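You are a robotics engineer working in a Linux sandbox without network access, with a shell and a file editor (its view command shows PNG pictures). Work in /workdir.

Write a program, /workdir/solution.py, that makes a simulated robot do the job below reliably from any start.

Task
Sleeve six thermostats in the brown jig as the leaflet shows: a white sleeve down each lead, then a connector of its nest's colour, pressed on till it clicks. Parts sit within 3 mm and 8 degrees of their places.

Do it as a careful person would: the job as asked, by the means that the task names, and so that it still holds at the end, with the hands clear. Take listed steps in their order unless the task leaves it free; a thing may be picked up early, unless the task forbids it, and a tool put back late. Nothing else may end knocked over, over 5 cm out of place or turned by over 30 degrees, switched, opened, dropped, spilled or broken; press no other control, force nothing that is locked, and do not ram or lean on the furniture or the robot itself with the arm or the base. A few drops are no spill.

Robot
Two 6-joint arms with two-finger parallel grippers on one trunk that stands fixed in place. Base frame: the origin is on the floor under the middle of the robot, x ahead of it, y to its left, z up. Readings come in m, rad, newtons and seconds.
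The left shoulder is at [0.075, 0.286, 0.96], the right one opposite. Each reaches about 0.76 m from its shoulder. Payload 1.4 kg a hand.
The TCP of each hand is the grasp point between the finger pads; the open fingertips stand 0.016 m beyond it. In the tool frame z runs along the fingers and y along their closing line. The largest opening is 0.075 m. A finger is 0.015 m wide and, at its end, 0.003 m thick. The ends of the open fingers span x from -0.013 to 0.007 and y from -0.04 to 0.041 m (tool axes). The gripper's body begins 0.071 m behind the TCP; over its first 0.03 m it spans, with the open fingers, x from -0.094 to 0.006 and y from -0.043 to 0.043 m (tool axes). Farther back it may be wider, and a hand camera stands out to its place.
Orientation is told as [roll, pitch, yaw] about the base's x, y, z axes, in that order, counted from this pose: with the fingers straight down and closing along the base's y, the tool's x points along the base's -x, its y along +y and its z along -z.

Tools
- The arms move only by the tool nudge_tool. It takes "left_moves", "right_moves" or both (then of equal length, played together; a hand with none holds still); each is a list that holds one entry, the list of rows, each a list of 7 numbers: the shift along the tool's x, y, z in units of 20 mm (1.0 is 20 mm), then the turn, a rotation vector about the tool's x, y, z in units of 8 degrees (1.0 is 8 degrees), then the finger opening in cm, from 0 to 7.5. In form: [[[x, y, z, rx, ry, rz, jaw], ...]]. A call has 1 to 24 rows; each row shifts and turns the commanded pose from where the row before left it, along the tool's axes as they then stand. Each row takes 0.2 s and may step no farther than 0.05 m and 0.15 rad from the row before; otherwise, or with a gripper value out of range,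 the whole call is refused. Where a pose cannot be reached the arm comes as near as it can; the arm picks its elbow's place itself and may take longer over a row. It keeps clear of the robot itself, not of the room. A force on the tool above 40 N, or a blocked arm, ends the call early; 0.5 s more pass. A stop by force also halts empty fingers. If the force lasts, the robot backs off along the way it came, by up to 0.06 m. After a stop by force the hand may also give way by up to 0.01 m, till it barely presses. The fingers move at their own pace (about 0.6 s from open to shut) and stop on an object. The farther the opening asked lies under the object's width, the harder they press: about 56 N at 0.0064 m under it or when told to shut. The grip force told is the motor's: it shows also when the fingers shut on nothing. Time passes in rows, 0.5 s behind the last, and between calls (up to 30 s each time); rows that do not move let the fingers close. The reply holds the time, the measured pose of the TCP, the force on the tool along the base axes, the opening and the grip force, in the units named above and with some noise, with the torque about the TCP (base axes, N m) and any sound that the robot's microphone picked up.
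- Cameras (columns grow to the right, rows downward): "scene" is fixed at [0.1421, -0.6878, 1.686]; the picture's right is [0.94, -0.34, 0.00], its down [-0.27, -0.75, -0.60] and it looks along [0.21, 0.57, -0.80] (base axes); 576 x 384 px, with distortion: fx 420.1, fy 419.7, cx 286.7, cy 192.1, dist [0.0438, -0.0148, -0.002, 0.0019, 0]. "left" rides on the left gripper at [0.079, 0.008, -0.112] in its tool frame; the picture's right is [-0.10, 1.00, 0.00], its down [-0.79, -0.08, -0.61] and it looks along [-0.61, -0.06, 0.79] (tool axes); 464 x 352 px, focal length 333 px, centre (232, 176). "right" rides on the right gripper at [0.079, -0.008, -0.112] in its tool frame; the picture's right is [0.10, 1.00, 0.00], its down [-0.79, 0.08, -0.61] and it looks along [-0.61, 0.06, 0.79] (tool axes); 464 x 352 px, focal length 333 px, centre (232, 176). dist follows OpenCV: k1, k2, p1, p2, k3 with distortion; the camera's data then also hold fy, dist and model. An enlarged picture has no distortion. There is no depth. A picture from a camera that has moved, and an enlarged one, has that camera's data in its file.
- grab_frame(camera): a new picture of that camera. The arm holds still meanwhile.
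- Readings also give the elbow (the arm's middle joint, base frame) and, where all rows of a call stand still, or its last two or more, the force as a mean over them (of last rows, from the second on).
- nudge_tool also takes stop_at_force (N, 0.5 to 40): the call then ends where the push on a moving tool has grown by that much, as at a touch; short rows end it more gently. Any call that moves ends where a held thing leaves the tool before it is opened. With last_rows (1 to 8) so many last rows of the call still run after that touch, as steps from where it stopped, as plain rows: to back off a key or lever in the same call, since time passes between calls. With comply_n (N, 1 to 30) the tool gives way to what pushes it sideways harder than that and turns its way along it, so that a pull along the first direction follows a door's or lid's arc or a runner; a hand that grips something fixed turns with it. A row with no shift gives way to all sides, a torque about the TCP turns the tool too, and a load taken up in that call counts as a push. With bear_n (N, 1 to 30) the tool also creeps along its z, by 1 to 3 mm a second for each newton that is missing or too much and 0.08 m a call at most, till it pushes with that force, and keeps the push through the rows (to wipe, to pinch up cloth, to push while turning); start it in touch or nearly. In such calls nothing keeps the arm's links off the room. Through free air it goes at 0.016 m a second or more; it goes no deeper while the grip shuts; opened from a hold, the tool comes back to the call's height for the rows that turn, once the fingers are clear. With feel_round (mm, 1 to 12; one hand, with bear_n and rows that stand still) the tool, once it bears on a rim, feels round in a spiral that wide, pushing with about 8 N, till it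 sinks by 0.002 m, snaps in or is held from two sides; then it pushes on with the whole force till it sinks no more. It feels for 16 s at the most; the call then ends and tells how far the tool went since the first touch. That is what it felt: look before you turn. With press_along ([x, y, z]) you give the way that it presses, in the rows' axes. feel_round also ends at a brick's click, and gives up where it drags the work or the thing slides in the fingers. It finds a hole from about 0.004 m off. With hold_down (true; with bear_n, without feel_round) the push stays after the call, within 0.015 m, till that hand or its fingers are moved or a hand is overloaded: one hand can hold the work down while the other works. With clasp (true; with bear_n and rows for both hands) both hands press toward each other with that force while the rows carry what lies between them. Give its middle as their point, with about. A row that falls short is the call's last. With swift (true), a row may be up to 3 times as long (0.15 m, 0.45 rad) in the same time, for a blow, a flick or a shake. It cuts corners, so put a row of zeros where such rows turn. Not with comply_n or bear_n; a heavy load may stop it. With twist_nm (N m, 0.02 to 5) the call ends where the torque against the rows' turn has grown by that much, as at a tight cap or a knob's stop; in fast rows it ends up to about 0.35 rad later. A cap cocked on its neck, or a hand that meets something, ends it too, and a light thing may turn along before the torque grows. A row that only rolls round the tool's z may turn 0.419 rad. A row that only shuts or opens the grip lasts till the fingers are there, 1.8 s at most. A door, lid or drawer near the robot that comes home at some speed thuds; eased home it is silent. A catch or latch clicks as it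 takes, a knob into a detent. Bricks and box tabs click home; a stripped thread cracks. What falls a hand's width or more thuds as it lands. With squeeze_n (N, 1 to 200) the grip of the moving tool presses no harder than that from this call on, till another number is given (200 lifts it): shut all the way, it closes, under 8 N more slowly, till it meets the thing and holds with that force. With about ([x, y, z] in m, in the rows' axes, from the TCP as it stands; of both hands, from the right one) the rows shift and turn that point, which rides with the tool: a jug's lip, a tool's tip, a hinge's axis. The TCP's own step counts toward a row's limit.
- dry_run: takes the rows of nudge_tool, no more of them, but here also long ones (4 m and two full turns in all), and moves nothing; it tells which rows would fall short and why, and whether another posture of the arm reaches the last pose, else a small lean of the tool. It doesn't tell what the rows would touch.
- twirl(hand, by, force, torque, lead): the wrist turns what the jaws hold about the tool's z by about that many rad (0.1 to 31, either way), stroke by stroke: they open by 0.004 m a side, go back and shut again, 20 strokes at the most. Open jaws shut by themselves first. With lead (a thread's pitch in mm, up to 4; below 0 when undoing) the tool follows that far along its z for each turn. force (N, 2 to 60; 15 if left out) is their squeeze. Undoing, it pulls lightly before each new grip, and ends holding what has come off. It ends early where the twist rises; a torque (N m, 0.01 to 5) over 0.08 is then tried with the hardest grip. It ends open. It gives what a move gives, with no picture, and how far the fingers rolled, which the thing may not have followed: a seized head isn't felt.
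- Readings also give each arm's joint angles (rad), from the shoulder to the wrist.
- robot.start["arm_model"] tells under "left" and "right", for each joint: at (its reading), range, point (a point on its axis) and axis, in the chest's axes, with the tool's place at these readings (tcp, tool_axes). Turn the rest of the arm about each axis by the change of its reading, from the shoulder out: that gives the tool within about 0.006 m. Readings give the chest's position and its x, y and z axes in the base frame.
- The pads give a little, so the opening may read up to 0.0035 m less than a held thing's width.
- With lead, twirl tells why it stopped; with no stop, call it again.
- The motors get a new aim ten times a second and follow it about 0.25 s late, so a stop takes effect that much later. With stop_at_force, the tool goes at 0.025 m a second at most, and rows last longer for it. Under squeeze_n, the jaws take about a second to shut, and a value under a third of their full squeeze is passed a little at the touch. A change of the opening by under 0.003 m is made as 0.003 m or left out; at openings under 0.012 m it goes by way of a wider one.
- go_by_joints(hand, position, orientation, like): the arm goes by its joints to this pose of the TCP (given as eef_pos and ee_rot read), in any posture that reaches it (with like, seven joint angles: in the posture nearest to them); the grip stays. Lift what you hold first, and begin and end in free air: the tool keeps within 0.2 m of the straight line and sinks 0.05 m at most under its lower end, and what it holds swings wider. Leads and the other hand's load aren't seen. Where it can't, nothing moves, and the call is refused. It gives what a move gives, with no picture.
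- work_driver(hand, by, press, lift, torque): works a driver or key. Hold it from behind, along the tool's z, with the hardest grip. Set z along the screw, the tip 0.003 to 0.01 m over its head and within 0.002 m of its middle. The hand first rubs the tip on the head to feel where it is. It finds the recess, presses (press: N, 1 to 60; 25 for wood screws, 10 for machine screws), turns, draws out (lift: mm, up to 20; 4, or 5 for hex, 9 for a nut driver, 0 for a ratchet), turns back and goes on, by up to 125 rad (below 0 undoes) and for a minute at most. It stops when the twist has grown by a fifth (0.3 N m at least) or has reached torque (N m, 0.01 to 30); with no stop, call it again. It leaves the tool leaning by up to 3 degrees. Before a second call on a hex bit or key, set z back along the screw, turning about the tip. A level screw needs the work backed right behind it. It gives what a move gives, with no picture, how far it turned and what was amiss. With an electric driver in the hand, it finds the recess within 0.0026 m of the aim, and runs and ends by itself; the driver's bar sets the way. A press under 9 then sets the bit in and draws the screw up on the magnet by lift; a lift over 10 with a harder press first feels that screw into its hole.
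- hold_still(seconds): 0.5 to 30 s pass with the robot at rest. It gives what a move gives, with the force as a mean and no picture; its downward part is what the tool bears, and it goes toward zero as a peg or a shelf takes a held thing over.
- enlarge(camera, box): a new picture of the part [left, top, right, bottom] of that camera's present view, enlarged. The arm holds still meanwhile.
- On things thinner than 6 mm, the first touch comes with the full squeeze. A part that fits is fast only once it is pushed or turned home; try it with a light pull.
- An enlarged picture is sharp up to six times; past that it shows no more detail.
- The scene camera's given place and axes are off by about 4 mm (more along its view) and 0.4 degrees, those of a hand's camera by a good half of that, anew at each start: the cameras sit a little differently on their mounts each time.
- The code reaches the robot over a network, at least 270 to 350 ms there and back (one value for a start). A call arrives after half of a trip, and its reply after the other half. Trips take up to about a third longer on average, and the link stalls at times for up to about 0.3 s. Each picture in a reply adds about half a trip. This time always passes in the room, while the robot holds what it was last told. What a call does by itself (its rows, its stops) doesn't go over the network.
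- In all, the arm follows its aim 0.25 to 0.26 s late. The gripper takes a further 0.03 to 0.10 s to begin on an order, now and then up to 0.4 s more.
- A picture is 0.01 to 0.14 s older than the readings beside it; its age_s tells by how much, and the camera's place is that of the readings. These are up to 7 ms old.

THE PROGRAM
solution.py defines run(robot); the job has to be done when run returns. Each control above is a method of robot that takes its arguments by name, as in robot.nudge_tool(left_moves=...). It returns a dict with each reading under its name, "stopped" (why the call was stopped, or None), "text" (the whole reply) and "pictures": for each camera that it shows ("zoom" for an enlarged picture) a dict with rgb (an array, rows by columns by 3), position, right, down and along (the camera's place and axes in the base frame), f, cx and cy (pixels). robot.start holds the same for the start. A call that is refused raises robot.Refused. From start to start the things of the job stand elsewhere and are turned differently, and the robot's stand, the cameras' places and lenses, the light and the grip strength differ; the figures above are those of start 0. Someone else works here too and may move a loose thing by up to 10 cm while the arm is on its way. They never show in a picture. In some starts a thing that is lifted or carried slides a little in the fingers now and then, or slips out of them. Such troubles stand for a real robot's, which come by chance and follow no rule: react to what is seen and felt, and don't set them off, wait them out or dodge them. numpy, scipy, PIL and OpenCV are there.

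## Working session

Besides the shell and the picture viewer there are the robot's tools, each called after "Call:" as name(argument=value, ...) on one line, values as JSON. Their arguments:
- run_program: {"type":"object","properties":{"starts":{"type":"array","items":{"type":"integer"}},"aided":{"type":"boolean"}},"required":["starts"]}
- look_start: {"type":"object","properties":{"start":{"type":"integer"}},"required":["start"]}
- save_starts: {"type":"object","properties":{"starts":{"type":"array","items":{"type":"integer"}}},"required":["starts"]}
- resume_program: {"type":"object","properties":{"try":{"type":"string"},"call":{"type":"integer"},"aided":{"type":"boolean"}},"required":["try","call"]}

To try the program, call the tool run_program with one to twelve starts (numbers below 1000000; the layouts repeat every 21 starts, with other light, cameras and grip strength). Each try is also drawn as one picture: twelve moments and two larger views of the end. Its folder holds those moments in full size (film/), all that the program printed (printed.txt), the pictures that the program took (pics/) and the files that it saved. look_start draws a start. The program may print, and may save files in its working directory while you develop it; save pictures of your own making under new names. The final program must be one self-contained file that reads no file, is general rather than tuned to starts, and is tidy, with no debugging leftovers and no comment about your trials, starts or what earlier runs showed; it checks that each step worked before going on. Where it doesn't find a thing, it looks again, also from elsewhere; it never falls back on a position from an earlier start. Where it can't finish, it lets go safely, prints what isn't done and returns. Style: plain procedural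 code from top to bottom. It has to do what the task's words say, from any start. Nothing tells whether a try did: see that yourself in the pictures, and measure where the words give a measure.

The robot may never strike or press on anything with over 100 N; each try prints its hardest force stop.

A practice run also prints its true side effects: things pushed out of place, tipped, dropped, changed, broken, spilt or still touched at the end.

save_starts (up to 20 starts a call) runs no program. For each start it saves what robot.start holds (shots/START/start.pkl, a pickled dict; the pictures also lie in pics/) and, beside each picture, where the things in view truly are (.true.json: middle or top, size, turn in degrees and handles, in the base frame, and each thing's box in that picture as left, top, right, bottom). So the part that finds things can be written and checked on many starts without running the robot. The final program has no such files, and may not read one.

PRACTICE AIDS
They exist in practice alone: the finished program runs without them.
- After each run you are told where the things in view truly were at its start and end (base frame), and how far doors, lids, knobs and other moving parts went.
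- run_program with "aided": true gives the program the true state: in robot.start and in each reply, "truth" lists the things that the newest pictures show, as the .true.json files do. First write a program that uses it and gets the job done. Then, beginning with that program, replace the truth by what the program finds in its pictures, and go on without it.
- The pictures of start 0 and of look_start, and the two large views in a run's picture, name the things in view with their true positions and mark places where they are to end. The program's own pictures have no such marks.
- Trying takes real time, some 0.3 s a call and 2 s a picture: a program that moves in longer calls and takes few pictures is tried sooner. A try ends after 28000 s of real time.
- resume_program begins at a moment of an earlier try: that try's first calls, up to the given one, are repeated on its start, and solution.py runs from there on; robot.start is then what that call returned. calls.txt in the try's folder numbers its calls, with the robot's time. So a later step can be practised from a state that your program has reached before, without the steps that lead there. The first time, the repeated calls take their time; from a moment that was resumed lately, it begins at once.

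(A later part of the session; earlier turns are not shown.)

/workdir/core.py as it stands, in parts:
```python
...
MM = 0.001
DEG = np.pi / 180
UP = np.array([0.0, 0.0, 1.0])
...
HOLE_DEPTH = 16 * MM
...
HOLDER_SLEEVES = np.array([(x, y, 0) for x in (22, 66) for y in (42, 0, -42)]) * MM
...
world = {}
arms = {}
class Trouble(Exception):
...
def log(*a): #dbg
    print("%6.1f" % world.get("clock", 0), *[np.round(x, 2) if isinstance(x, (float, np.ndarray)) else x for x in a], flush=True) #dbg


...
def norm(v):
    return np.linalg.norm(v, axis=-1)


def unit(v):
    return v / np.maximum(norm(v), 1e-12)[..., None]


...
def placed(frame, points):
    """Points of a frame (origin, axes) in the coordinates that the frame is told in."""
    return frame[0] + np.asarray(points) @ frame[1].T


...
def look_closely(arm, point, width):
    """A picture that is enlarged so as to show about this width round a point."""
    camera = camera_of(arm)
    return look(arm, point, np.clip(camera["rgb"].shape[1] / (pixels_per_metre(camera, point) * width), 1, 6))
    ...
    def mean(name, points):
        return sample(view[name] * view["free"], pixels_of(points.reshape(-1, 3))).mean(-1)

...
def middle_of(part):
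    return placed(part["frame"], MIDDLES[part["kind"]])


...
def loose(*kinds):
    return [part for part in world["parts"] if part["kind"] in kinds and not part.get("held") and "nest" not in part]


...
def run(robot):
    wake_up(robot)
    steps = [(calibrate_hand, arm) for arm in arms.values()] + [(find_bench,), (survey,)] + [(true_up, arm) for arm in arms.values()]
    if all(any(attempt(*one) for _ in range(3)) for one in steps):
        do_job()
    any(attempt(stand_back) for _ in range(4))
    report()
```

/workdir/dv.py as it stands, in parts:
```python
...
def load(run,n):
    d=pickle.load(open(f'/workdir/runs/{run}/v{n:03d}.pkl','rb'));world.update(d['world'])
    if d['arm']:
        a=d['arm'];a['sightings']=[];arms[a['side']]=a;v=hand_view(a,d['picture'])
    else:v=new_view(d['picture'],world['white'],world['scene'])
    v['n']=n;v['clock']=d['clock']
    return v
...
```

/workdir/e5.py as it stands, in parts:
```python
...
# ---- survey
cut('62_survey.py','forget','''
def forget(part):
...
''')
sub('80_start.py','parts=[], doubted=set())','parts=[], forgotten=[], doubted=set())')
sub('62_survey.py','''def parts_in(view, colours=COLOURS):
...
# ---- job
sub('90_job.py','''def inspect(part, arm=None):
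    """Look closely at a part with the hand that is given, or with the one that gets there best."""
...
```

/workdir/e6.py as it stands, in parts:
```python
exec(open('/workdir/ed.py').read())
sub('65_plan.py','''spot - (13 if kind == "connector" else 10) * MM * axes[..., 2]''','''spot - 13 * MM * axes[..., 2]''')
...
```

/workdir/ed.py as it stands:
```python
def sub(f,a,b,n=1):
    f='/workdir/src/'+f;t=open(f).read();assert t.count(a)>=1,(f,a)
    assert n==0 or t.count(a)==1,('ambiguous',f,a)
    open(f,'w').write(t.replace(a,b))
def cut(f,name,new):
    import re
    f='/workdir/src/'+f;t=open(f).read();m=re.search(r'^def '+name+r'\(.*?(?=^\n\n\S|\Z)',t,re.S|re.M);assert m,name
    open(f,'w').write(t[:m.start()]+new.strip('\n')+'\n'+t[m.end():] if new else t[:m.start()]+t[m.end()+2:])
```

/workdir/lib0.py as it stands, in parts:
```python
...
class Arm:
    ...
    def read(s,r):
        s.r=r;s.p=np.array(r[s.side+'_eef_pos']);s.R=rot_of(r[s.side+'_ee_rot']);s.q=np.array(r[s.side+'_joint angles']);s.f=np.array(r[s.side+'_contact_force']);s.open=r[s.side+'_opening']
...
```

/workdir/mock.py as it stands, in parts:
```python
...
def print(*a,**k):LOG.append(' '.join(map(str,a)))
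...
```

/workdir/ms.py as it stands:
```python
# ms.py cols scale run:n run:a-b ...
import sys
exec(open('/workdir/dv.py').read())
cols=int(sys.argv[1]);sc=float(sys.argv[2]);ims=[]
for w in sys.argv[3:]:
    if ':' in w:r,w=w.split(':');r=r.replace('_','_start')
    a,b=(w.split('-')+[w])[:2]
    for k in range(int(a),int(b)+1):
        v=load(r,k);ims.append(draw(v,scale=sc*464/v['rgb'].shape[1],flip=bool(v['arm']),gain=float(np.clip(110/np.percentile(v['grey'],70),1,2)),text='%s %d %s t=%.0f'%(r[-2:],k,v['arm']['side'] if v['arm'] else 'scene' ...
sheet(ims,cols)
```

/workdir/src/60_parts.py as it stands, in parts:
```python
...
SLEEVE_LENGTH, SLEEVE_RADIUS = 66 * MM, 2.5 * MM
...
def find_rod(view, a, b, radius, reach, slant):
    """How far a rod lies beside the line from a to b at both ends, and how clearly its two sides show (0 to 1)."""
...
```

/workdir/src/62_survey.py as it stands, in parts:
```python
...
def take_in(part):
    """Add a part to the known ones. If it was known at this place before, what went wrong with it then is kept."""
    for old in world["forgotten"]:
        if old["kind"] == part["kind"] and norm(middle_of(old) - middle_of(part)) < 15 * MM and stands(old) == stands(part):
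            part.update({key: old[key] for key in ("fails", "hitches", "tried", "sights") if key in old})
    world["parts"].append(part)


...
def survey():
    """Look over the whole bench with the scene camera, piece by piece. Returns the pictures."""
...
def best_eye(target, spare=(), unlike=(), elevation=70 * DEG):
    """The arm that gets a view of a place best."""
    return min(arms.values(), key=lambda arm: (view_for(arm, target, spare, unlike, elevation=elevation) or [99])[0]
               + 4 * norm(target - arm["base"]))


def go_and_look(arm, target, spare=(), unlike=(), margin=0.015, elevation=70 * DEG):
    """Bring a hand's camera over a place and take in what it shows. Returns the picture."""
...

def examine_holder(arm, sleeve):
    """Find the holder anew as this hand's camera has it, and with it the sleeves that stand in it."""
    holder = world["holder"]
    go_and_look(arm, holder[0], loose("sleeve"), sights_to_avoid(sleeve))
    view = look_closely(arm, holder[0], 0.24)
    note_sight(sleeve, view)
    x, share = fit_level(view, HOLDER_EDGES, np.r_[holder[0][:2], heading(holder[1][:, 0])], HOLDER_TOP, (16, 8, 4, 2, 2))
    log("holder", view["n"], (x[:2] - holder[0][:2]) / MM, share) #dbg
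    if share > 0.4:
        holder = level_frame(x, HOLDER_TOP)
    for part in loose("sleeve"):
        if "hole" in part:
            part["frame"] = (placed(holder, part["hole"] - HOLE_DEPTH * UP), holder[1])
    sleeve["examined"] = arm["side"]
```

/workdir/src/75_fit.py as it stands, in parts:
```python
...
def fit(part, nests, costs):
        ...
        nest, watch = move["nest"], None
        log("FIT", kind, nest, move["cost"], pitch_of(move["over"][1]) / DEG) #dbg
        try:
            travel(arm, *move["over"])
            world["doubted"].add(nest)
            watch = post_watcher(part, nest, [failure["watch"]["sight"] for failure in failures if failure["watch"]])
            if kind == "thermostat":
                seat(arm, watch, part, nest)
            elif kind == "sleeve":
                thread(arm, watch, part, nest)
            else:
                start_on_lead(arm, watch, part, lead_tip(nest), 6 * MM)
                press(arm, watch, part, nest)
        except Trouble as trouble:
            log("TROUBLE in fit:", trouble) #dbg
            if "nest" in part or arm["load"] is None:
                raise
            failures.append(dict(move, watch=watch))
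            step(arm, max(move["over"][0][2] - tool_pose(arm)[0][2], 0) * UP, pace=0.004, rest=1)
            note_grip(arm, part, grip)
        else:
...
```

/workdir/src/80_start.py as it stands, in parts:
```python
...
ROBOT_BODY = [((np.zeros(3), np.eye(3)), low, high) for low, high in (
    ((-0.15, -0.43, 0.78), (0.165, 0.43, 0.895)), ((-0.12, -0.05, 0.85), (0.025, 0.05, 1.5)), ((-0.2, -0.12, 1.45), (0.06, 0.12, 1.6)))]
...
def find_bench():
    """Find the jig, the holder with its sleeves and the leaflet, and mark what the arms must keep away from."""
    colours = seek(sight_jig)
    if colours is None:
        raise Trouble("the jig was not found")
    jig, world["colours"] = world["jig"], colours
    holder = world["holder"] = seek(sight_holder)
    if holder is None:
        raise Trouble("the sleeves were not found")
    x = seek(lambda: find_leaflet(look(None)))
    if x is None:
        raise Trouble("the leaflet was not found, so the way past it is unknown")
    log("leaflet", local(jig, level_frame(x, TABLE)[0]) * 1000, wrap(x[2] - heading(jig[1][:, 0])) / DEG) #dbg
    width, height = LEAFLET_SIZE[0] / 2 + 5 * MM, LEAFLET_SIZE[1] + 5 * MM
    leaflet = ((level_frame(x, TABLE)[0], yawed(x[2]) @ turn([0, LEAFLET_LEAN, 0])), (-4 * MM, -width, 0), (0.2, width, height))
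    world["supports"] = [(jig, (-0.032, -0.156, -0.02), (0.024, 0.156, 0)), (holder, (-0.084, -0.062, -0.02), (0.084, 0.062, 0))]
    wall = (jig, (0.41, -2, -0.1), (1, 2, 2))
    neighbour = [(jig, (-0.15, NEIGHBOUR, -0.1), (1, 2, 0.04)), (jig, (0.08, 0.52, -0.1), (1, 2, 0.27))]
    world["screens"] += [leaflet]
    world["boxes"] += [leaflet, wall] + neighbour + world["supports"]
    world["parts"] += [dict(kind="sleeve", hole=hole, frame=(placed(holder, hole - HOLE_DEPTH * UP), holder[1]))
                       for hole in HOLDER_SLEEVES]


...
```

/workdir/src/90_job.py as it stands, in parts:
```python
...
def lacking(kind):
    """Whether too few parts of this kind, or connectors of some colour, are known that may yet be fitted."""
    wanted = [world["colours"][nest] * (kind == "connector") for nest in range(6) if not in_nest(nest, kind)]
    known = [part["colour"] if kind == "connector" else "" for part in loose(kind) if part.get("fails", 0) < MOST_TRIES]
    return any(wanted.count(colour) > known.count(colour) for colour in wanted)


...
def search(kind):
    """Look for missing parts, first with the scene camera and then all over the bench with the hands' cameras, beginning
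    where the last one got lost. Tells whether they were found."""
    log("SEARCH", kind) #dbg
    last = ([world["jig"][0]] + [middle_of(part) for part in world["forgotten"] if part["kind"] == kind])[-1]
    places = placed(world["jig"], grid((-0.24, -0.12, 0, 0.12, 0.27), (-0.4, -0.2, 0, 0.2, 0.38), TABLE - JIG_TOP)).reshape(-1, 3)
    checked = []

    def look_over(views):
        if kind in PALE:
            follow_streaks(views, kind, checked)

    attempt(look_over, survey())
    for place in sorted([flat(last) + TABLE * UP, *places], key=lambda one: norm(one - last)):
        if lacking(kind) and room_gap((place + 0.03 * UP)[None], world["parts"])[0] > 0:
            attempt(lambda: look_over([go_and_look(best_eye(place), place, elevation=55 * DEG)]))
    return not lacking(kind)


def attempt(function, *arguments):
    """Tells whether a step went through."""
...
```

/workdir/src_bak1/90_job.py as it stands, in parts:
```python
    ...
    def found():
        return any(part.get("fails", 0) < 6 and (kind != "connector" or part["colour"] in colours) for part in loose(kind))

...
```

```bash
cd /workdir && sed -n 526,534p runs/037_start17/log.txt | cut -c1-330;  python3 ms.py 4 0.8 037_17:286-289 291 293-295 >/dev/null; cat src/30_move.py | sed -n 95,236p
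```

```text
1604.7     rod sleeve [ 323.84 -497.79  812.53  328.52 -493.37  814.26] [ 52.37  59.34  38.91   0.22   6.2    4.6  105.64]
1604.7     rod sleeve [ 316.88 -493.91  781.06  332.87 -496.86  836.27] [41.59  8.44 38.91  0.21  6.2   4.6  59.24]
1604.7     rod sleeve [ 323.79 -497.78  812.4   328.51 -493.38  814.29] [ 52.09  59.28  38.91   0.21   6.2    4.6  105.32]
1604.7     rod sleeve [ 316.89 -493.9   781.02  332.86 -496.86  836.21] [41.61  8.48 38.91  0.21  6.2   4.6  59.28]
1604.7     rod sleeve [ 323.78 -497.77  812.32  328.52 -493.37  814.27] [ 52.08  59.25  38.91   0.21   6.2    4.6  105.29]
1604.7 examined rod sleeve [ 290.4  -556.31  762.5   310.59 -493.48  762.5 ]
1604.7 TAKE sleeve None right cost 1.48 pitch -22.5 grip [ 0.01 15.08 31.97] 16.0
1617.7    TEXT nudge_tool ['stopped in row 4 (right hand): the force on the tool passed its limit at 43 N (the readings are from after the stop); the commanded pose is now the measured one']
1619.2 STOPPED right stopped in row 4 (right hand): the force on the tool passed its limit at 43 N (the readings are from after the stop); the commanded pose is now the measured one [-2.4  2.9 10.1]
            raise Trouble("a move was refused: %s" % refusal) from None
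        take_readings(reply)
        if reply["stopped"]:
            log("STOPPED", arm["side"], reply["stopped"], arm["force"]) #dbg
            arm["aim"] = arm["reading"]
            break
    if arm["load"] is not None and (arm["opening"] < arm["width"] - PAD_GIVE or "left the tool" in reply["text"]):
        arm["load"] = None
        raise Trouble("a part slipped out of the %s hand" % arm["side"])
    return reply


def straight(start, goal, pace=0.03, swing=0.12):
    spin = turn_of(goal[1] @ start[1].T)
    count = int(max(norm(goal[0] - start[0]) / pace, norm(spin) / swing)) + 1
    return [(start[0] + t * (goal[0] - start[0]), turn(t * spin) @ start[1]) for t in np.arange(1, count + 1) / count]


def by_joints(arm, start, goal):
    first, last = posture(arm, *start)[0], posture(arm, *goal)[0]
    count = 2
    while True:
        poses = [pose_at(arm, first + t * (last - first)) for t in np.linspace(0, 1, count + 1)]
        excess = max(max(norm(b[0] - a[0]) / 0.04, norm(turn_of(b[1] @ a[1].T)) / 0.14) for a, b in zip(poses, poses[1:]))
        if excess <= 1:
            return poses[1:]
        count = int(count * excess) + 1


def stacked(poses):
    return np.array([pose[0] for pose in poses]), np.array([pose[1] for pose in poses])


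def way_up(arm, pose, height):
    """Poses from this one on till all of the hand is above the height: straight up, then drawn in and leant if the joints
    need that. None if the hand cannot get so high."""
    p, axes = pose
    out, room = unit(flat(p - arm["base"])), joint_room(arm, p, axes) - 0.001
    choices = [(pull, lean) for pull in np.arange(0, 0.21, 0.02) for lean in np.arange(-30, 41, 10) * DEG]
    choices.sort(key=lambda c: c[0] + 0.1 * abs(c[1]))
    turned = turn(np.array([lean * np.cross(out, UP) for _, lean in choices])) @ axes
    points = np.array([p - pull * out for pull, _ in choices])
    points[:, 2] += np.maximum(height - lowest_point(arm, points, turned), 0)
    good = np.flatnonzero(joint_room(arm, points, turned) > min(0.06, room))
    if not len(good):
        return None
    upright = straight(pose, (flat(p) + points[good[0], 2] * UP, axes), 0.02)
    poses = [pose] + upright[:np.cumprod(joint_room(arm, *stacked(upright)) > min(0.06, room)).sum()]
    return poses + straight(poses[-1], (points[good[0]], turned[good[0]]), 0.02)


def way_is_free(arm, poses, tight):
    """The way must keep its distance, less of it if tight; it may be about as close to things as its two ends are."""
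    p, axes = stacked(poses)
    p, axes = np.vstack([p, (p[1:] + p[:-1]) / 2]), np.vstack([axes, axes[1:]])
    ends = [0, len(poses) - 1]
    room = joint_room(arm, p, axes)
    if room.min() < min(0.02, room[ends].min() - (0.03 if tight else 0.001)):
        return False
    wanted, slack = ((1 * MM, 3 * MM), 4 * MM) if tight else ((6 * MM, 10 * MM), 1 * MM)
    return all(gaps.min() > min(least, gaps[ends].min() - slack) for gaps, least in zip(clearance(arm, p, axes, arm["jaw"]), wanted))


def find_way(arm, goal, tight=False):
    """The legs of a free way, each a list of poses; None if there is no such way."""
    start = tool_pose(arm)
    if norm(goal[0] - start[0]) < 0.07 and norm(turn_of(goal[1] @ start[1].T)) < 0.5:
        if way_is_free(arm, [start] + straight(start, goal, 0.01), False):
            return [straight(start, goal)]
    swings = [posture(arm, *pose)[0][0] for pose in (start, goal)]
    tucked = [[], [pose_at(arm, [np.mean(swings), 0.1, 1.5, 1.0, 0, 0])],
              [pose_at(arm, [swing, -0.4, 1.8, 1.0, 0, 0]) for swing in swings]]
    for between in tucked:
        for height in (CRUISE, CRUISE + 0.04, CRUISE + 0.1):
            up, down = way_up(arm, start, height), way_up(arm, goal, height)
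            if up is None or down is None:
                continue
            stops = [up[-1]] + between + [down[-1]]
            middle = sum((by_joints(arm, a, b) for a, b in zip(stops, stops[1:])), [])
            if lowest_point(arm, *stacked(middle)).min() > CRUISE - 0.012 and way_is_free(arm, up + middle + down[::-1], tight):
                return [up[1:] + middle] + [down[-2::-1]] * int(norm(down[-1][0] - goal[0]) > 5 * MM)
    return None


def follow(arm, poses, within):
    """Go through poses and come to rest near the last one."""
    for _ in range(4):
        arm["aim"] = arm["reading"]
        readings = [arm["aim"]]
        for pose in poses:
            readings += straight(readings[-1], reading_for(arm, *pose), 0.048, 0.148)
        if play(arm, readings[1:-1] + straight(readings[-2], readings[-1], 0.008, 0.05), 1)["stopped"]:
            raise Trouble("the %s arm was stopped on its way" % arm["side"])
        here, poses = tool_pose(arm), poses[-1:]
        if norm(poses[0][0] - here[0]) < within and norm(turn_of(poses[0][1] @ here[1].T)) < 2 * DEG:
            return
    log("off goal", arm["side"], (poses[0][0] - here[0]) / MM, turn_of(poses[0][1] @ here[1].T) / DEG) #dbg
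    if norm(poses[0][0] - here[0]) > 2 * within:
        raise Trouble("the %s arm did not get to its goal" % arm["side"])


def travel(arm, p, axes):
    """Take the hand to a pose through free air, over the top of the things on the bench."""
    other = other_arm(arm)
    may_yield = not arm["parking"] and other["load"] is None
    for swing in [None] + [swing for swing in PARKING_SWINGS if may_yield and swing > other["parked"]]:
        if swing:
            park(other, swing)
        last_try = not may_yield or other["parked"] >= PARKING_SWINGS[-1]
        if arms_gap(arm, p, axes, arm["jaw"], other, tool_pose(other))[0] > (0.012 if last_try else 0.025):
            legs = find_way(arm, (p, axes)) or (last_try or other["parked"]) and find_way(arm, (p, axes), True)
            if legs:
                arm["parked"] = 0
                for leg in legs:
                    follow(arm, leg, 4 * MM if len(legs) > 1 else 10 * MM)
                return
    raise Trouble("no free way for the %s arm" % arm["side"])


def park(arm, swing=PARKING_SWINGS[0]):
    """Fold the arm up to its own side, out of the way of the other one and of the scene camera."""
    if arm["parked"] == swing:
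        return
    arm["parking"] = True
    try:
        travel(arm, *parked_pose(arm, swing))
    finally:
        arm["parking"] = False
    arm["parked"] = swing


def step(arm, shift=np.zeros(3), spin=np.zeros(3), about=None, pace=0.01, rest=0, **options):
    """Shift the commanded pose, and turn it about a point."""
    p, axes = arm["aim"]
    lever = np.zeros(3) if about is None else tool_pose(arm)[0] - about
    goal = (p + shift + turn(spin) @ lever - lever, turn(spin) @ axes)
    return play(arm, straight(arm["aim"], goal, pace), rest, **options)


def set_jaw(arm, opening, **options):
    arm["jaw"] = opening
    return play(arm, [], 1, **options)
```

View /workdir/pics/a.png

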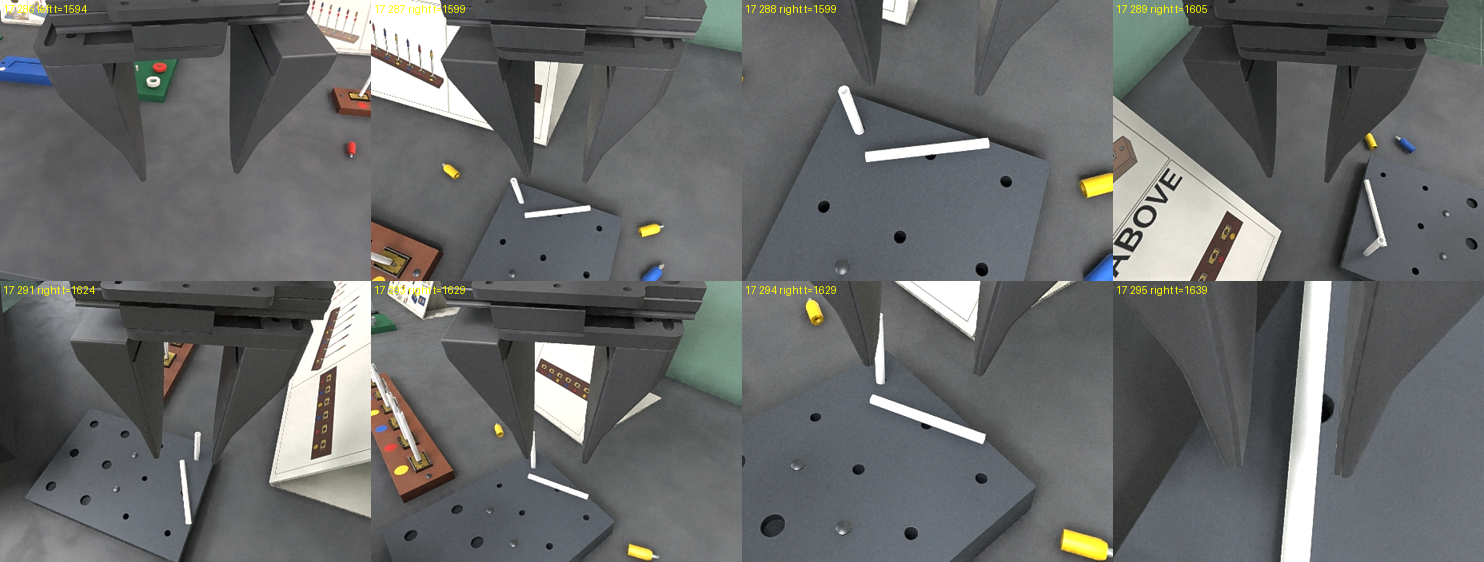

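```bash
cd /workdir && grep -n "^def find_rod(" -A32 src/60_parts.py; cat > /tmp/t6.py <<'EOF'
exec(open('/workdir/dv.py').read())
def state(run,n):
    w,a=pickle.load(open(f'/workdir/runs/{run}/end.pkl','rb'));arms.update(a);return load(run,n)
for run,ns in(('037_start17',(210,221,232,235,287,288,290,291,292,293,294)),('037_start7',(300,311,328,339,354,397,514))):
  for n in ns:
    v=state(run,n);h=world['holder']
    q=[find_rod(v,*placed(h,hole+np.outer((5,45),MM*UP)),SLEEVE_RADIUS,4*MM,2*MM)[2] for hole in HOLDER_SLEEVES]
    known=[int(any(norm(p.get('hole',UP)-hole)<MM for p in loose('sleeve'))) for hole in HOLDER_SLEEVES]
    print(run[-7:],n,'elev %.0f'%(np.arcsin(unit(v['pose'][0]-h[0])[2])/DEG),np.round(q,2),known)
EOF
python3 /tmp/t6.py
```

```text
185:def find_rod(view, a, b, radius, reach, slant):
186-    """How far a rod lies beside the line from a to b at both ends, and how clearly its two sides show (0 to 1)."""
187-    side, pitch = across_view(view, a, b - a), 0.05 * MM
188-    offsets = np.arange(-int((reach + radius + MM) / pitch), int((reach + radius + MM) / pitch) + 1) * pitch
189-    stations = np.linspace(0, 1, 60)
190-    pixels = project(view, a + stations[:, None, None] * (b - a) + offsets[:, None] * side)
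191-    blur = max(0.1 * MM, 0.7 / pixels_per_metre(view, a)) / pitch
192-    strip = np.log(sample(view["rgb"], pixels) + 15)
193-    slope = norm(ndimage.gaussian_filter(strip, (1.2, blur, 0), order=(0, 1, 0))) * blur
194-    visible = ndimage.minimum_filter((sample(view["free"], pixels) > 0.99) & in_picture(view, pixels), (5, int(6 * blur)))
195-    edge = slope / (slope + 0.03) * visible
196-    half = int(round(radius / pitch))
197-    pair = np.sqrt(np.roll(edge, half, 1) * np.roll(edge, -half, 1))
198-    usable = (np.roll(visible, half, 1) & np.roll(visible, -half, 1))[:, len(offsets) // 2]
199-    if usable.sum() < 8:
200-        return 0.0, 0.0, 0.0
201-    middle = stations[usable].mean()
202-    leans = np.arange(-int(slant / (2 * pitch)), int(slant / (2 * pitch)) + 1) * 2 * pitch
203-    places = np.flatnonzero(abs(offsets) <= reach)
204-    columns = places + np.round(np.multiply.outer(leans, stations[usable] - middle) / pitch).astype(int)[..., None]
205-    score = np.take_along_axis(pair[usable][None], columns.clip(0, len(offsets) - 1), 2).mean(1)
206-    weights = ramp(score, score.max() - 0.02, score.max())
207-    weights *= abs(places - places[score.max(0).argmax()]) < 0.5 * MM / pitch
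208-    lean, place = weights.sum(1) @ leans / weights.sum(), weights.sum(0) @ offsets[places] / weights.sum()
209-    return place - middle * lean, place + (1 - middle) * lean, score.max()
210-
211-
212-def find_end(view, frame, radius, length, reach):
213-    """How far the lower end of a round part lies beside and above where it is thought to be, and how clearly it shows."""
214-    foot, axis = frame[0], frame[1][:, 2]
215-    side = across_view(view, foot, axis)
216-    near = np.cross(axis, side) * np.sign(np.cross(axis, side) @ (view["pose"][0] - foot))
217-    underside = (view["pose"][0] - foot) @ axis < -0.1 * norm(view["pose"][0] - foot)
start17 210 elev 71 [0.   0.95 0.95 0.94 0.95 0.95] [0, 1, 1, 0, 1, 1]
start17 221 elev 70 [0.29 0.25 0.   0.95 0.85 0.94] [0, 0, 1, 0, 1, 1]
start17 232 elev 70 [0.27 0.25 0.93 0.94 0.   0.93] [0, 0, 1, 0, 0, 1]
start17 235 elev 71 [0.31 0.33 0.34 0.95 0.37 0.95] [0, 0, 0, 0, 0, 1]
start17 287 elev 82 [0.39 0.47 0.4  0.95 0.31 0.3 ] [0, 0, 0, 0, 0, 0]
start17 288 elev 82 [0.4  0.46 0.35 0.95 0.3  0.29] [0, 0, 0, 0, 0, 0]
start17 290 elev 59 [0.21 0.28 0.21 0.87 0.28 0.23] [0, 0, 0, 0, 0, 0]
start17 291 elev 64 [0.   0.32 0.31 0.94 0.95 0.46] [0, 0, 0, 0, 0, 0]
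start17 292 elev 64 [0.   0.28 0.31 0.93 0.95 0.44] [0, 0, 0, 0, 0, 0]
start17 293 elev 58 [0.28 0.28 0.32 0.   0.34 0.42] [0, 0, 0, 0, 0, 0]
start17 294 elev 58 [0.24 0.25 0.27 0.   0.3  0.34] [0, 0, 0, 0, 0, 0]
_start7 300 elev 71 [0.   0.94 0.94 0.94 0.   0.94] [1, 1, 1, 1, 1, 1]
_start7 311 elev 70 [0.26 0.93 0.93 0.   0.94 0.94] [0, 1, 1, 1, 1, 1]
_start7 328 elev 70 [0.26 0.93 0.93 0.3  0.94 0.  ] [0, 1, 1, 0, 1, 1]
_start7 339 elev 71 [0.34 0.25 0.93 0.25 0.   0.94] [0, 0, 1, 0, 1, 1]
_start7 354 elev 72 [0.38 0.22 0.93 0.   0.22 0.  ] [0, 0, 1, 0, 0, 1]
_start7 397 elev 71 [0.24 0.19 0.   0.   0.2  0.  ] [0, 0, 0, 0, 0, 1]
_start7 514 elev 75 [0.27 0.29 0.23 0.26 0.28 0.  ] [0, 0, 0, 0, 0, 0]
```

```bash
cd /workdir && cat > /tmp/e.py <<'EOF'
exec(open('/workdir/ed.py').read())
sub('62_survey.py','''def examine_holder(arm, sleeve):''','''def sleeve_in(hole):
    return dict(kind="sleeve", hole=hole, frame=(placed(world["holder"], hole - HOLE_DEPTH * UP), world["holder"][1]))


def recount_sleeves():
    """Look from three sides whether a sleeve has dropped back into one of the holder's empty holes."""
    middle = placed(world["holder"], HOLDER_SLEEVES.mean(0) + 20 * MM * UP)
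    sights, shows = [], []
    for _ in range(3):
        arm = best_eye(middle, loose("sleeve"), sights, 55 * DEG)
        sights.append(unit(middle - go_and_look(arm, middle, loose("sleeve"), sights, elevation=55 * DEG)["pose"][0]))
        view = look_closely(arm, middle, 0.2)
        shows.append([find_rod(view, *placed(world["holder"], hole + np.outer((5, 45), MM * UP)), SLEEVE_RADIUS, 4 * MM, 2 * MM)[2]
                      for hole in HOLDER_SLEEVES])
    log("recount", np.array(shows).ravel()) #dbg
    for hole, qualities in zip(HOLDER_SLEEVES, np.transpose(shows)):
        known = any(norm(middle_of(part) - middle_of(sleeve_in(hole))) < 15 * MM for part in loose("sleeve"))
        if not known and np.sum(qualities > 0.7) > 1 and qualities[qualities > 0].min() > 0.55:
            take_in(sleeve_in(hole))


def examine_holder(arm, sleeve):''')
sub('80_start.py','''    world["parts"] += [dict(kind="sleeve", hole=hole, frame=(placed(holder, hole - HOLE_DEPTH * UP), holder[1]))
                       for hole in HOLDER_SLEEVES]
''','''    world["parts"] = [sleeve_in(hole) for hole in HOLDER_SLEEVES]
''')
sub('80_start.py','''    world["screens"] += [leaflet]
    world["boxes"] += [leaflet, wall] + neighbour + world["supports"]
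''','''    world["screens"] = ROBOT_BODY[:1] + [leaflet]
    world["boxes"] = ROBOT_BODY + [leaflet, wall] + neighbour + world["supports"]
''')
sub('90_job.py','''    attempt(look_over, survey())
''','''    if kind == "sleeve":
        attempt(recount_sleeves)
    if lacking(kind):
        attempt(look_over, survey())
''')
sub('90_job.py','''    """Look for missing parts, first with the scene camera and then all over the bench with the hands' cameras, beginning
    where the last one got lost. Tells whether they were found."""''','''    """Look for missing parts: in the holder, then with the scene camera, then all over the bench with the hands' cameras,
    beginning where the last one got lost. Tells whether they were found."""''')
EOF
python3 /tmp/e.py; cat src/75_fit.py
```

```text
# ---------------------------------------------------------------- fitting the parts

# How far the joints give under a torque (rad per N m): at their motors, which the readings show, and beyond them.
MOTOR_GIVE = 1 / np.array([350, 350, 350, 13, 13, 13])
HIDDEN_GIVE = np.array([1.2, 1.2, 1.2, 5, 5, 5]) * 1e-3


def in_nest(nest, *kinds):
    return [part for part in world["parts"] if part.get("nest") == nest and (part["kind"] in kinds or not kinds)]


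def post_watcher(part, nest, unlike):
    """Bring the free hand's camera to where it sees the work at a nest from the side, or else make way for the scene camera.

    Returns the watch: the arm whose camera it is (None for the scene camera) and its line of sight. None if no camera can see.
    """
    arm = arms[part["held"]]
    watcher, spot = other_arm(arm), work_spots(part["kind"], nest)[0]
    watcher["jaw"] = WATCHING_JAW
    for number, (_, pose) in zip(range(65), watch_poses(arm, part, nest, tool_pose(arm), unlike)):
        if np.sqrt(number) % 1 == 0 and find_way(watcher, pose):
            travel(watcher, *pose)
            return dict(arm=watcher, sight=unit(spot - camera_of(watcher)["pose"][0]))
    park(watcher)
    if (np.isfinite(watching_cost(world["scene"][0], arm, part, nest, tool_pose(arm))[0])
            and not blocked(world["scene"][0], spot, balls_of(watcher, tool_pose(watcher), WATCHING_JAW)).any()):
        return dict(arm=None, sight=unit(spot - world["scene"][0]))
    return None


def measure_thermostat(arm, watch, part):
    """Find where the held thermostat is over the jig. Its lead can only tilt between the pads."""
    tool = tool_pose(arm)
    foot, axes = carried(tool, part["grip"])
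    closing = tool[1][:, 1]
    part["frame"] = (foot, turn(np.cross(axes[:, 2], unit(axes[:, 2] - (axes[:, 2] @ closing) * closing))) @ axes)
    views = [look_closely(who, middle_of(part), 0.125) for who in [arm] + ([watch["arm"]] if watch else [])]
    views = [unhidden(view, part) for view in views if not view["arm"] or locate_camera(view, 1 * DEG)]
    tool = tool_pose(arm)
    part["frame"] = (placed(tool, part["grip"][0]), part["frame"][1])
    ways = freedom(5 * MM * np.eye(3), [0.03 * closing, 0.2 * UP])
    frame, quality = fit_part(views, part, ways, 5 * MM) if len(views) > 1 else (None, 0)
    if quality < 0.7 and views:
        frame, quality = max((fit_part([view], part, across_sight(view, part), 5 * MM) for view in views), key=lambda fit: fit[1])
    log("  thermostat", [view["n"] for view in views], frame and (frame[0] - part["frame"][0]) / MM, frame and turn_of(frame[1] @ part["frame"][1].T) / DEG, quality) #dbg
    if quality < 0.55:
        raise Trouble("the thermostat in the hand could not be made out")
    part["frame"] = frame
    note_grip(arm, part, grip_of(tool, part))


def seat(arm, watch, part, nest):
    """Put the held thermostat into its nest."""
    foot, axes = nest_frame(nest)
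    for _ in range(4):
        before = carried(tool_pose(arm), part["grip"])
        measure_thermostat(arm, watch, part)
        over = foot + 8 * MM * UP
        settle(arm, *tool_for((over, axes), part["grip"]), about=over, tries=4)
        if norm(flat(part["frame"][0] - before[0])) < 1.2 * MM and norm(flat(part["frame"][0] - foot)) < 4 * MM:
            break
    for radius in (2 * MM, 3 * MM, 0):
        lower(arm, part["grip"][0], foot, 14 * MM)
        if not radius or placed(tool_pose(arm), part["grip"][0])[2] < foot[2] + 1.5 * MM:
            break
        wiggle(arm, foot, radius, 2.5 * DEG)
        ease_off(arm)
    ease_off(arm)
    measure_thermostat(arm, watch, part)
    off, spin = part["frame"][0] - foot, turn_of(part["frame"][1] @ axes.T)
    log("seated?", off / MM, spin / DEG) #dbg
    if norm(flat(off)) > 2.5 * MM or off[2] > 3 * MM or norm(spin) > 6 * DEG:
        raise Trouble("the thermostat did not go into its nest")


def find_sleeved_lead(view, sleeve_top, top):
    """How far a lead that comes out of a sleeve lies aside, and how clearly it shows. Either may be lost in its background."""
    side = across_view(view, top)

    def lead(near, reach):
        _, aside, clear = find_rod(view, sleeve_top + near * side + 1 * MM * UP, top + near * side, LEAD_RADIUS, reach, 0.5 * MM)
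        return near + aside, clear

    def sleeve(near, reach):
        _, aside, clear = find_rod(view, sleeve_top + near * side - 30 * MM * UP, sleeve_top + near * side, SLEEVE_RADIUS, reach, 1 * MM)
        return near + aside, clear

    by_lead, by_sleeve = lead(0, 6 * MM), sleeve(0, 6 * MM)
    inner, outer = max((by_lead, sleeve(by_lead[0], 1 * MM)), (lead(by_sleeve[0], 1 * MM), by_sleeve),
                       key=lambda pair: pair[0][1] + pair[1][1])
    log("      sleeved", np.array(inner) / (MM, 1), np.array(outer) / (MM, 1)) #dbg
    return inner if inner[1] > min(outer[1], 0.55) else outer


def lead_correction(view, kind, tip, foot):
    """The shift that puts a picture's camera right, told by where a lead shows in it under a part's foot."""
    top, ends = tip + (min(foot[2] - tip[2], 0) - 2 * MM) * UP, []
    if kind == "connector":
        ends.append((tip - (LEAD_TOP - SLEEVE_FOOT - SLEEVE_LENGTH) * UP, SLEEVE_RADIUS))
        aside, clear = find_sleeved_lead(view, ends[0][0], top)
    else:
        _, aside, clear = find_rod(view, top - 30 * MM * UP, top, LEAD_RADIUS, 6 * MM, 1 * MM)
    log("    lead", view["n"], aside / MM, clear) #dbg
    if clear < 0.45:
        raise Trouble("the lead does not show")
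    shift = -aside * across_view(view, tip)
    if foot[2] - tip[2] > 1 * MM + CONNECTOR_RADIUS * np.tan(np.arcsin(unit(view["pose"][0] - tip)[2])) * (kind == "connector"):
        ends.append((tip - 0.8 * MM * UP, LEAD_RADIUS))
    for end, radius in ends:
        _, below, plain = find_end(shifted(view, shift), (end, turn([np.pi, 0, 0])), radius, 8 * MM, (0.9 * MM, 6 * MM))
        log("      end", radius / MM, below / MM, plain) #dbg
        if plain > 0.45:
            return shift + below * UP
    return shift


def shifted(view, shift):
    return dict(view, pose=(view["pose"][0] + shift, view["pose"][1]))


def measure_over(arm, watch, part, tip, reach):
    """Find by two cameras where the held sleeve or connector is, as measured from a lead. Returns by how much it was off."""
    frame, kind = carried(tool_pose(arm), part["grip"]), part["kind"]
    axis = frame[1][:, 2]
    radius, length = (SLEEVE_RADIUS, 22 * MM) if kind == "sleeve" else (CONNECTOR_RADIUS, 7 * MM)
    views = [look_closely(who, (tip + frame[0]) / 2 - 5 * MM * UP, 0.1) for who in (arm, watch["arm"])]
    if "shift" not in watch:
        watch["shift"] = lead_correction(views[1], kind, tip, frame[0])
    ways, misses, leans = [], [], []
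    for view in (shifted(views[0], lead_correction(views[0], kind, tip, frame[0])), shifted(views[1], watch["shift"])):
        side = across_view(view, tip)
        beside, above, quality = find_end(view, frame, radius, min(length, 8 * MM), (reach, (2 if kind == "sleeve" else 1.3) * reach))
        foot, lean = frame[0] + beside * side + above * axis, 0
        if kind == "sleeve" or view["arm"] is not arm:
            low, high, clear = find_rod(view, foot + 0.5 * MM * axis, foot + length * axis, radius, 2 * MM, 0.25 * length)
            if clear > 0.5:
                beside, lean = beside + low, (high - low) / length
        log("  over", view["n"], "part", beside / MM, above / MM, lean / DEG, quality) #dbg
        if quality < (0.55 + 0.15 * ramp(abs(lean), 4 * DEG, 10 * DEG) if kind == "sleeve" else 0.5):
            raise Trouble("the end of the %s does not show" % kind)
        upward = np.cross(unit(tip - view["pose"][0]), side)
        ways += [side, 0.1 * upward]
        misses += [beside, 0.1 * above * (upward @ axis)]
        leans += [lean if kind == "sleeve" else np.clip(lean * ramp(abs(lean), 0.5 * DEG, 4 * DEG), -6 * DEG, 6 * DEG), 0]
    shift = np.linalg.lstsq(ways, misses, rcond=None)[0]
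    spin = np.cross(axis, np.linalg.lstsq(ways, leans, rcond=None)[0])
    part["frame"] = (frame[0] + shift, turn(spin) @ frame[1])
    note_grip(arm, part, grip_of(tool_pose(arm), part))
    log("  foot", (part["frame"][0] - tip) / MM, part["frame"][1][:2, 2] / DEG) #dbg
    return norm(flat(shift))


def upright_over(arm, part, foot):
    """The tool pose near the present one in which the held part stands upright at foot."""
    frame = carried(tool_pose(arm), part["grip"])
    return tool_for((foot, turn(np.cross(frame[1][:, 2], UP)) @ frame[1]), part["grip"])


def start_on_lead(arm, watch, part, tip, depth):
    """Bring the held part's lower end over a lead's tip and down onto it."""
    if watch is None:
        raise Trouble("no second camera can see the lead")
    over = tip + 4 * MM * UP
    for number in range(5):
        surprise = measure_over(arm, watch, part, tip, (4 if number else 9) * MM)
        settle(arm, *upright_over(arm, part, over), 0.6 * MM, about=over, tries=4)
        if number and surprise < 1.3 * MM:
            break
    else:
        raise Trouble("the cameras do not agree on where the %s is" % part["kind"])
    lower(arm, part["grip"][0], tip, placed(tool_pose(arm), part["grip"][0])[2] - tip[2] + depth)
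    measure_over(arm, watch, part, tip, 5 * MM)
    off = part["frame"][0] - tip
    log("on lead?", off / MM) #dbg
    if norm(flat(off)) > dict(sleeve=2.5, connector=4)[part["kind"]] * MM or off[2] > dict(sleeve=-3.5, connector=-1)[part["kind"]] * MM:
        raise Trouble("the %s did not go onto the lead" % part["kind"])


def thread(arm, watch, part, nest):
    """Slide the held sleeve down a lead, as far as the hand can go."""
    tip = lead_tip(nest)
    start_on_lead(arm, watch, part, tip, 9 * MM)
    p, axes = tool_pose(arm)
    drops = np.linspace(0, part["frame"][0][2] - fitted_frame("sleeve", nest)[0][2] - 4 * MM, 15)
    path = (p - drops[:, None] * UP, np.array([axes] * len(drops)))
    near, far = clearance(dict(arm, load=None), *path, 0.016, [part] + in_nest(nest))
    free = np.cumprod((near > 2 * MM) & (far > 3 * MM) & (joint_room(arm, *path) > 0.03)).sum()
    lower(arm, part["grip"][0], tip, max(drops[free - 1] if free else 0, 12 * MM), 7 * MM)


def give_under_push(arm, point, give):
    """Shift of a point of the hand, and the hand's turn, by which the joints give when it pushes down with one newton."""
    tool = tool_pose(arm)
    basis = error_basis(arm, *tool)[:, :6]
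    basis[:3] += np.cross(basis[3:].T, point - tool[0]).T
    return basis @ (give * -basis[2])


def press(arm, watch, part, nest):
    """Press the held connector down its lead till it clicks, keeping it straight as the arm gives."""
    tip = lead_tip(nest)
    foot, push, sunk, resting, clicked, on_the_tip = part["frame"][0], 3.0, 0.0, 0, False, False
    part["nest"] = nest
    hidden_before, strayed = give_under_push(arm, foot, HIDDEN_GIVE) * push, np.zeros(3)
    while push < 36 and resting < 2 and norm(flat(foot - tip)) < 5 * MM and not (on_the_tip and push > 10):
        frame = carried(tool_pose(arm), part["grip"])
        more = 1 if norm(flat(foot - tip)) > 3 * MM else 4 if arm["force"][2] < 20 else 3
        hidden_now = give_under_push(arm, frame[0], HIDDEN_GIVE) * push - hidden_before
        axis = turn(-hidden_now[3:]) @ frame[1][:, 2]
        ahead = give_under_push(arm, frame[0], MOTOR_GIVE + HIDDEN_GIVE) * more
        if norm(arm["aim"][0] + ahead[:3] - arm["reading"][0]) > 0.088:
            break
        reply = step(arm, ahead[:3] + flat(tip - frame[0] + hidden_now[:3] - strayed) - sunk * UP,
                     ahead[3:] + 0.7 * np.cross(axis, UP), frame[0], pace=0.004, rest=2)
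        clicked = clicked or "snap" in reply["text"] or "click" in reply["text"]
        if reply["stopped"]:
            break
        push += more
        guess = placed(tool_pose(arm), part["grip"][0]) - give_under_push(arm, foot, HIDDEN_GIVE)[:3] * push + hidden_before[:3]
        guess, height, quality = flat(guess + strayed) + (foot[2] - 2 * MM) * UP, foot[2], 0
        if watch:
            view = shifted(look_closely(watch["arm"], tip - 5 * MM * UP, 0.1), watch["shift"])
            beside, above, quality = find_end(view, (guess, np.eye(3)), CONNECTOR_RADIUS, 6 * MM, (3.5 * MM, 6 * MM))
            if quality > 0.45:
                strayed += beside * across_view(view, tip)
                guess, height = guess + beside * across_view(view, tip), guess[2] + above
        sunk, foot = max(foot[2] - height, 0), flat(guess) + height * UP
        on_the_tip = not clicked and quality > 0.45 and foot[2] > tip[2] - 3.2 * MM and push < 12
        resting += clicked or foot[2] < tip[2] - CONNECTOR_DEPTH + 1 * MM
        log("  press", world.get("shots"), push, (foot - tip) / MM, strayed / MM, quality, arm["force"], norm(arm["aim"][0] - arm["reading"][0]) / MM) #dbg
        if clicked and foot[2] < tip[2] - CONNECTOR_DEPTH + 1.5 * MM:
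            break
    unloaded = upright_over(arm, part, tip + (foot[2] - tip[2] - 1 * MM) * UP)
    play(arm, straight(arm["aim"], reading_for(arm, *unloaded), 0.008, 0.04), 1)
    settle(arm, *upright_over(arm, part, flat(tip) + placed(tool_pose(arm), part["grip"][0])[2] * UP), 1.2 * MM, tries=3)
    if on_the_tip:
        del part["nest"]
        raise Trouble("the connector stands on the lead's tip")
    part["clicked"] = clicked


def fit(part, nests, costs):
    """Fit a held part at one of these nests and let it go."""
    arm, kind, grip, failures = arms[part["held"]], part["kind"], part["grip"], []
    while len(failures) < (8 if kind == "sleeve" else 4):
        move = plan_fitting(part, nests, costs, failures)
        if move is None:
            break
        nest, watch = move["nest"], None
        log("FIT", kind, nest, move["cost"], pitch_of(move["over"][1]) / DEG) #dbg
        try:
            travel(arm, *move["over"])
            world["doubted"].add(nest)
            watch = post_watcher(part, nest, [failure["watch"]["sight"] for failure in failures if failure["watch"]])
            if kind == "thermostat":
                seat(arm, watch, part, nest)
            elif kind == "sleeve":
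                thread(arm, watch, part, nest)
            else:
                start_on_lead(arm, watch, part, lead_tip(nest), 6 * MM)
                press(arm, watch, part, nest)
        except Trouble as trouble:
            log("TROUBLE in fit:", trouble) #dbg
            if "nest" in part or arm["load"] is None:
                raise
            failures.append(dict(move, watch=watch))
            step(arm, max(move["over"][0][2] - tool_pose(arm)[0][2], 0) * UP, pace=0.004, rest=1)
            note_grip(arm, part, grip)
        else:
            return leave_fitted(part, nest)
    raise Trouble("the %s could not be fitted" % kind)


def leave_fitted(part, nest):
    """Let go of a part that is in its nest or on its lead, and have it checked."""
    part.update(nest=nest, good=False)
    part.pop("hole", None)
    world["doubted"].add(nest)
    let_go(arms[part["held"]], part, fitted_frame(part["kind"], nest))


def press_again(part):
    """Take hold of a connector that is on its lead but not home, and press it anew."""
    part["fails"] += 1
    move = choose_move(part, fitting_goals(part, [part["nest"]])[0], 0)
    if move is None:
        raise Trouble("the connector cannot be reached on its lead")
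    log("PRESS AGAIN", part["nest"], move["arm"]["side"]) #dbg
    go_and_look(move["arm"], middle_of(part), in_nest(part["nest"]), elevation=40 * DEG)
    grasp(part, move)
    press(move["arm"], None, part, part["nest"])
    leave_fitted(part, part["nest"])


def as_it_should_be(view, part):
    """Whether a picture shows a fitted part in its place; None if it does not show it at all."""
    foot, axes = fitted_frame(part["kind"], part["nest"])
    if part["kind"] == "sleeve":
        sleeve, lead = (find_rod(view, foot + 8 * MM * UP, foot + 58 * MM * UP, radius, 3 * MM, 2 * MM)[2]
                        for radius in (SLEEVE_RADIUS, LEAD_RADIUS))
        log("  verify sleeve", view["n"], sleeve, lead) #dbg
        return sleeve > max(lead - 0.03, 0.5) or None
    ways = ON_LEVEL if part["kind"] == "thermostat" else freedom([5 * MM * across_view(view, foot), 8 * MM * UP])
    frame, quality = fit_part([unhidden(view, part)], dict(part, frame=(foot, axes)), ways, 6 * MM)
    log("  verify", part["kind"], view["n"], (frame[0] - foot) / MM, turn_of(frame[1] @ axes.T)[2] / DEG, quality, part.get("clicked")) #dbg
    if quality < 0.5:
        return None
    if part["kind"] == "thermostat":
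        return norm(frame[0] - foot) < 2.8 * MM and norm(turn_of(frame[1] @ axes.T)) < 7 * DEG
    part["frame"] = (foot + (frame[0] - foot)[2] * UP, axes)
    return norm(flat(frame[0] - foot)) < 4 * MM and frame[0][2] - foot[2] < (4 if part.get("clicked") else 2.2) * MM


def verify(nest):
    """Look at the part that was fitted last at a nest, from more sides if it does not look right, and note what is amiss."""
    part = max(in_nest(nest), key=lambda one: KINDS.index(one["kind"]))
    target, elevation = middle_of(part), (60 if part["kind"] == "thermostat" else 35) * DEG
    sights, verdicts = [], []
    while len(sights) < 3 and not any(verdicts):
        arm = best_eye(target, in_nest(nest), sights, elevation)
        go_and_look(arm, target, in_nest(nest), sights, elevation=elevation)
        view = look_closely(arm, target, 0.13)
        if part["kind"] == "thermostat":
            locate_camera(view, 1 * DEG)
        sights.append(unit(target - view["pose"][0]))
        verdicts.append(as_it_should_be(view, part))
    part["good"] = any(verdicts)
    log("VERIFIED" if part["good"] else "AMISS", part["kind"], nest, verdicts) #dbg
    if not part["good"] and part["kind"] == "thermostat":
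        del part["nest"]
    elif all(verdict is None for verdict in verdicts):
        forget(part)
```

```bash
cd /workdir && sed -n 555,602p runs/037_start7/log.txt | grep -v "sleeved\| end \|lead " | cut -c1-170
```

```text
2035.4 TAKE connector yellow right cost 2.12 pitch -7.5 grip [12.65 -0.   17.2 ] 20.0
2042.7   either [409] connector [0.98 0.92] [1.13 0.92]
2042.7   line up 409 [-1.17  0.13 -0.  ] 0.98
2045.8    lower [ 0.65 -0.37  4.03] 0.87 [-1.3  0.   1.8]
2047.0    lower [ 0.48 -0.28  3.14] 1.47 [-0.7 -0.4  2. ]
2048.2    lower [0.47 0.09 2.64] 2.47 [-2.6  0.   7.5]
2049.4    lower [0.64 0.53 2.54] 3.87 [-0.4 -2.3 10.5]
2049.4   touch [0.14 1.11 3.54]
2054.3 shut connector 8.2
2056.7   held 410 [ 0.13  0.38 -0.17] 0.97
2056.7 FIT connector 2 1.41 82.43
2084.5   over 411 part 2.21 -4.2 0.0 0.86
2084.5   over 412 part -6.03 -6.27 -0.68 0.86
2084.5   foot [-3.11  7.47  8.94] [-0.06  0.38]
2090.5   over 413 part -0.59 -1.02 0.0 0.81
2090.5   over 414 part 0.19 0.46 -1.31 0.83
2090.5   foot [ 0.3  -1.18  3.79] [-0.28  0.29]
2097.6    lower [0.48 0.32 2.61] 1.89 [0.1 0.3 3. ]
2098.8    lower [0.16 0.41 1.33] 2.09 [0.2 0.8 1.4]
2100.1    lower [ 0.04  0.17 -0.51] 1.69 [-0.8 -0.4  2.7]
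2101.3    lower [ 0.26  0.24 -2.46] 1.19 [-1.1  1.6  2.2]
2102.5    lower [ 0.08  0.27 -3.64] 1.49 [-0.5  1.4  3.9]
2103.7    lower [-0.19  0.01 -5.22] 1.39 [-1.9  0.6  2.6]
2104.9    lower [ 0.29  0.18 -6.38] 1.19 [-2.   0.1  2.1]
2104.9   over 415 part 0.84 -0.91 0.0 0.72
2104.9   over 416 part 0.57 0.35 0.47 0.81
2104.9   foot [ 1.03  0.64 -6.51] [-0.06  0.46]
2104.9 on lead? [ 1.03  0.64 -6.51]
2107.7   press 417 7.0 [ -2.69  -0.6  -12.94] [ 0.03 -0.01  0.  ] 0.76 [-1.7  0.3  1.5] 2.45
2110.2   press 418 11.0 [ -2.19   0.91 -20.37] [-0.68  0.21  0.  ] 0.64 [ 0.2 -2.1 -0.3] 7.79
2119.8   verify connector 420 [0. 0. 0.] 0.0 0.0 False
2124.3   verify connector 422 [0. 0. 0.] 0.0 0.0 False
2130.2   verify connector 424 [0. 0. 0.] 0.0 0.0 False
2130.2 AMISS connector 2 [None, None, None]
2130.2 SEARCH connector
```

```bash
cd /workdir && python3 ms.py 4 0.8 037_7:411-418 420 422 424 >/dev/null; sed -n 555,602p runs/037_start7/log.txt | grep "sleeved\| end \|lead " | cut -c1-100 | head -24
```

```text
2084.5       sleeved [-2.7   0.72] [-2.69  0.34]
2084.5     lead 412 -2.7 0.72
2084.5       end 2.5 -5.37 0.32
2084.5       end 1.2 0.19 0.74
2084.5       sleeved [-2.11  0.69] [-2.55  0.81]
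2084.5     lead 411 -2.11 0.69
2084.5       end 2.5 -3.71 0.72
2090.5       sleeved [-1.6   0.61] [-2.   0.8]
2090.5     lead 413 -1.6 0.61
2090.5       end 2.5 -4.34 0.73
2104.9       sleeved [-2.08  0.52] [-2.43  0.81]
2104.9     lead 415 -2.43 0.81
2104.9       end 2.5 -4.36 0.69
```

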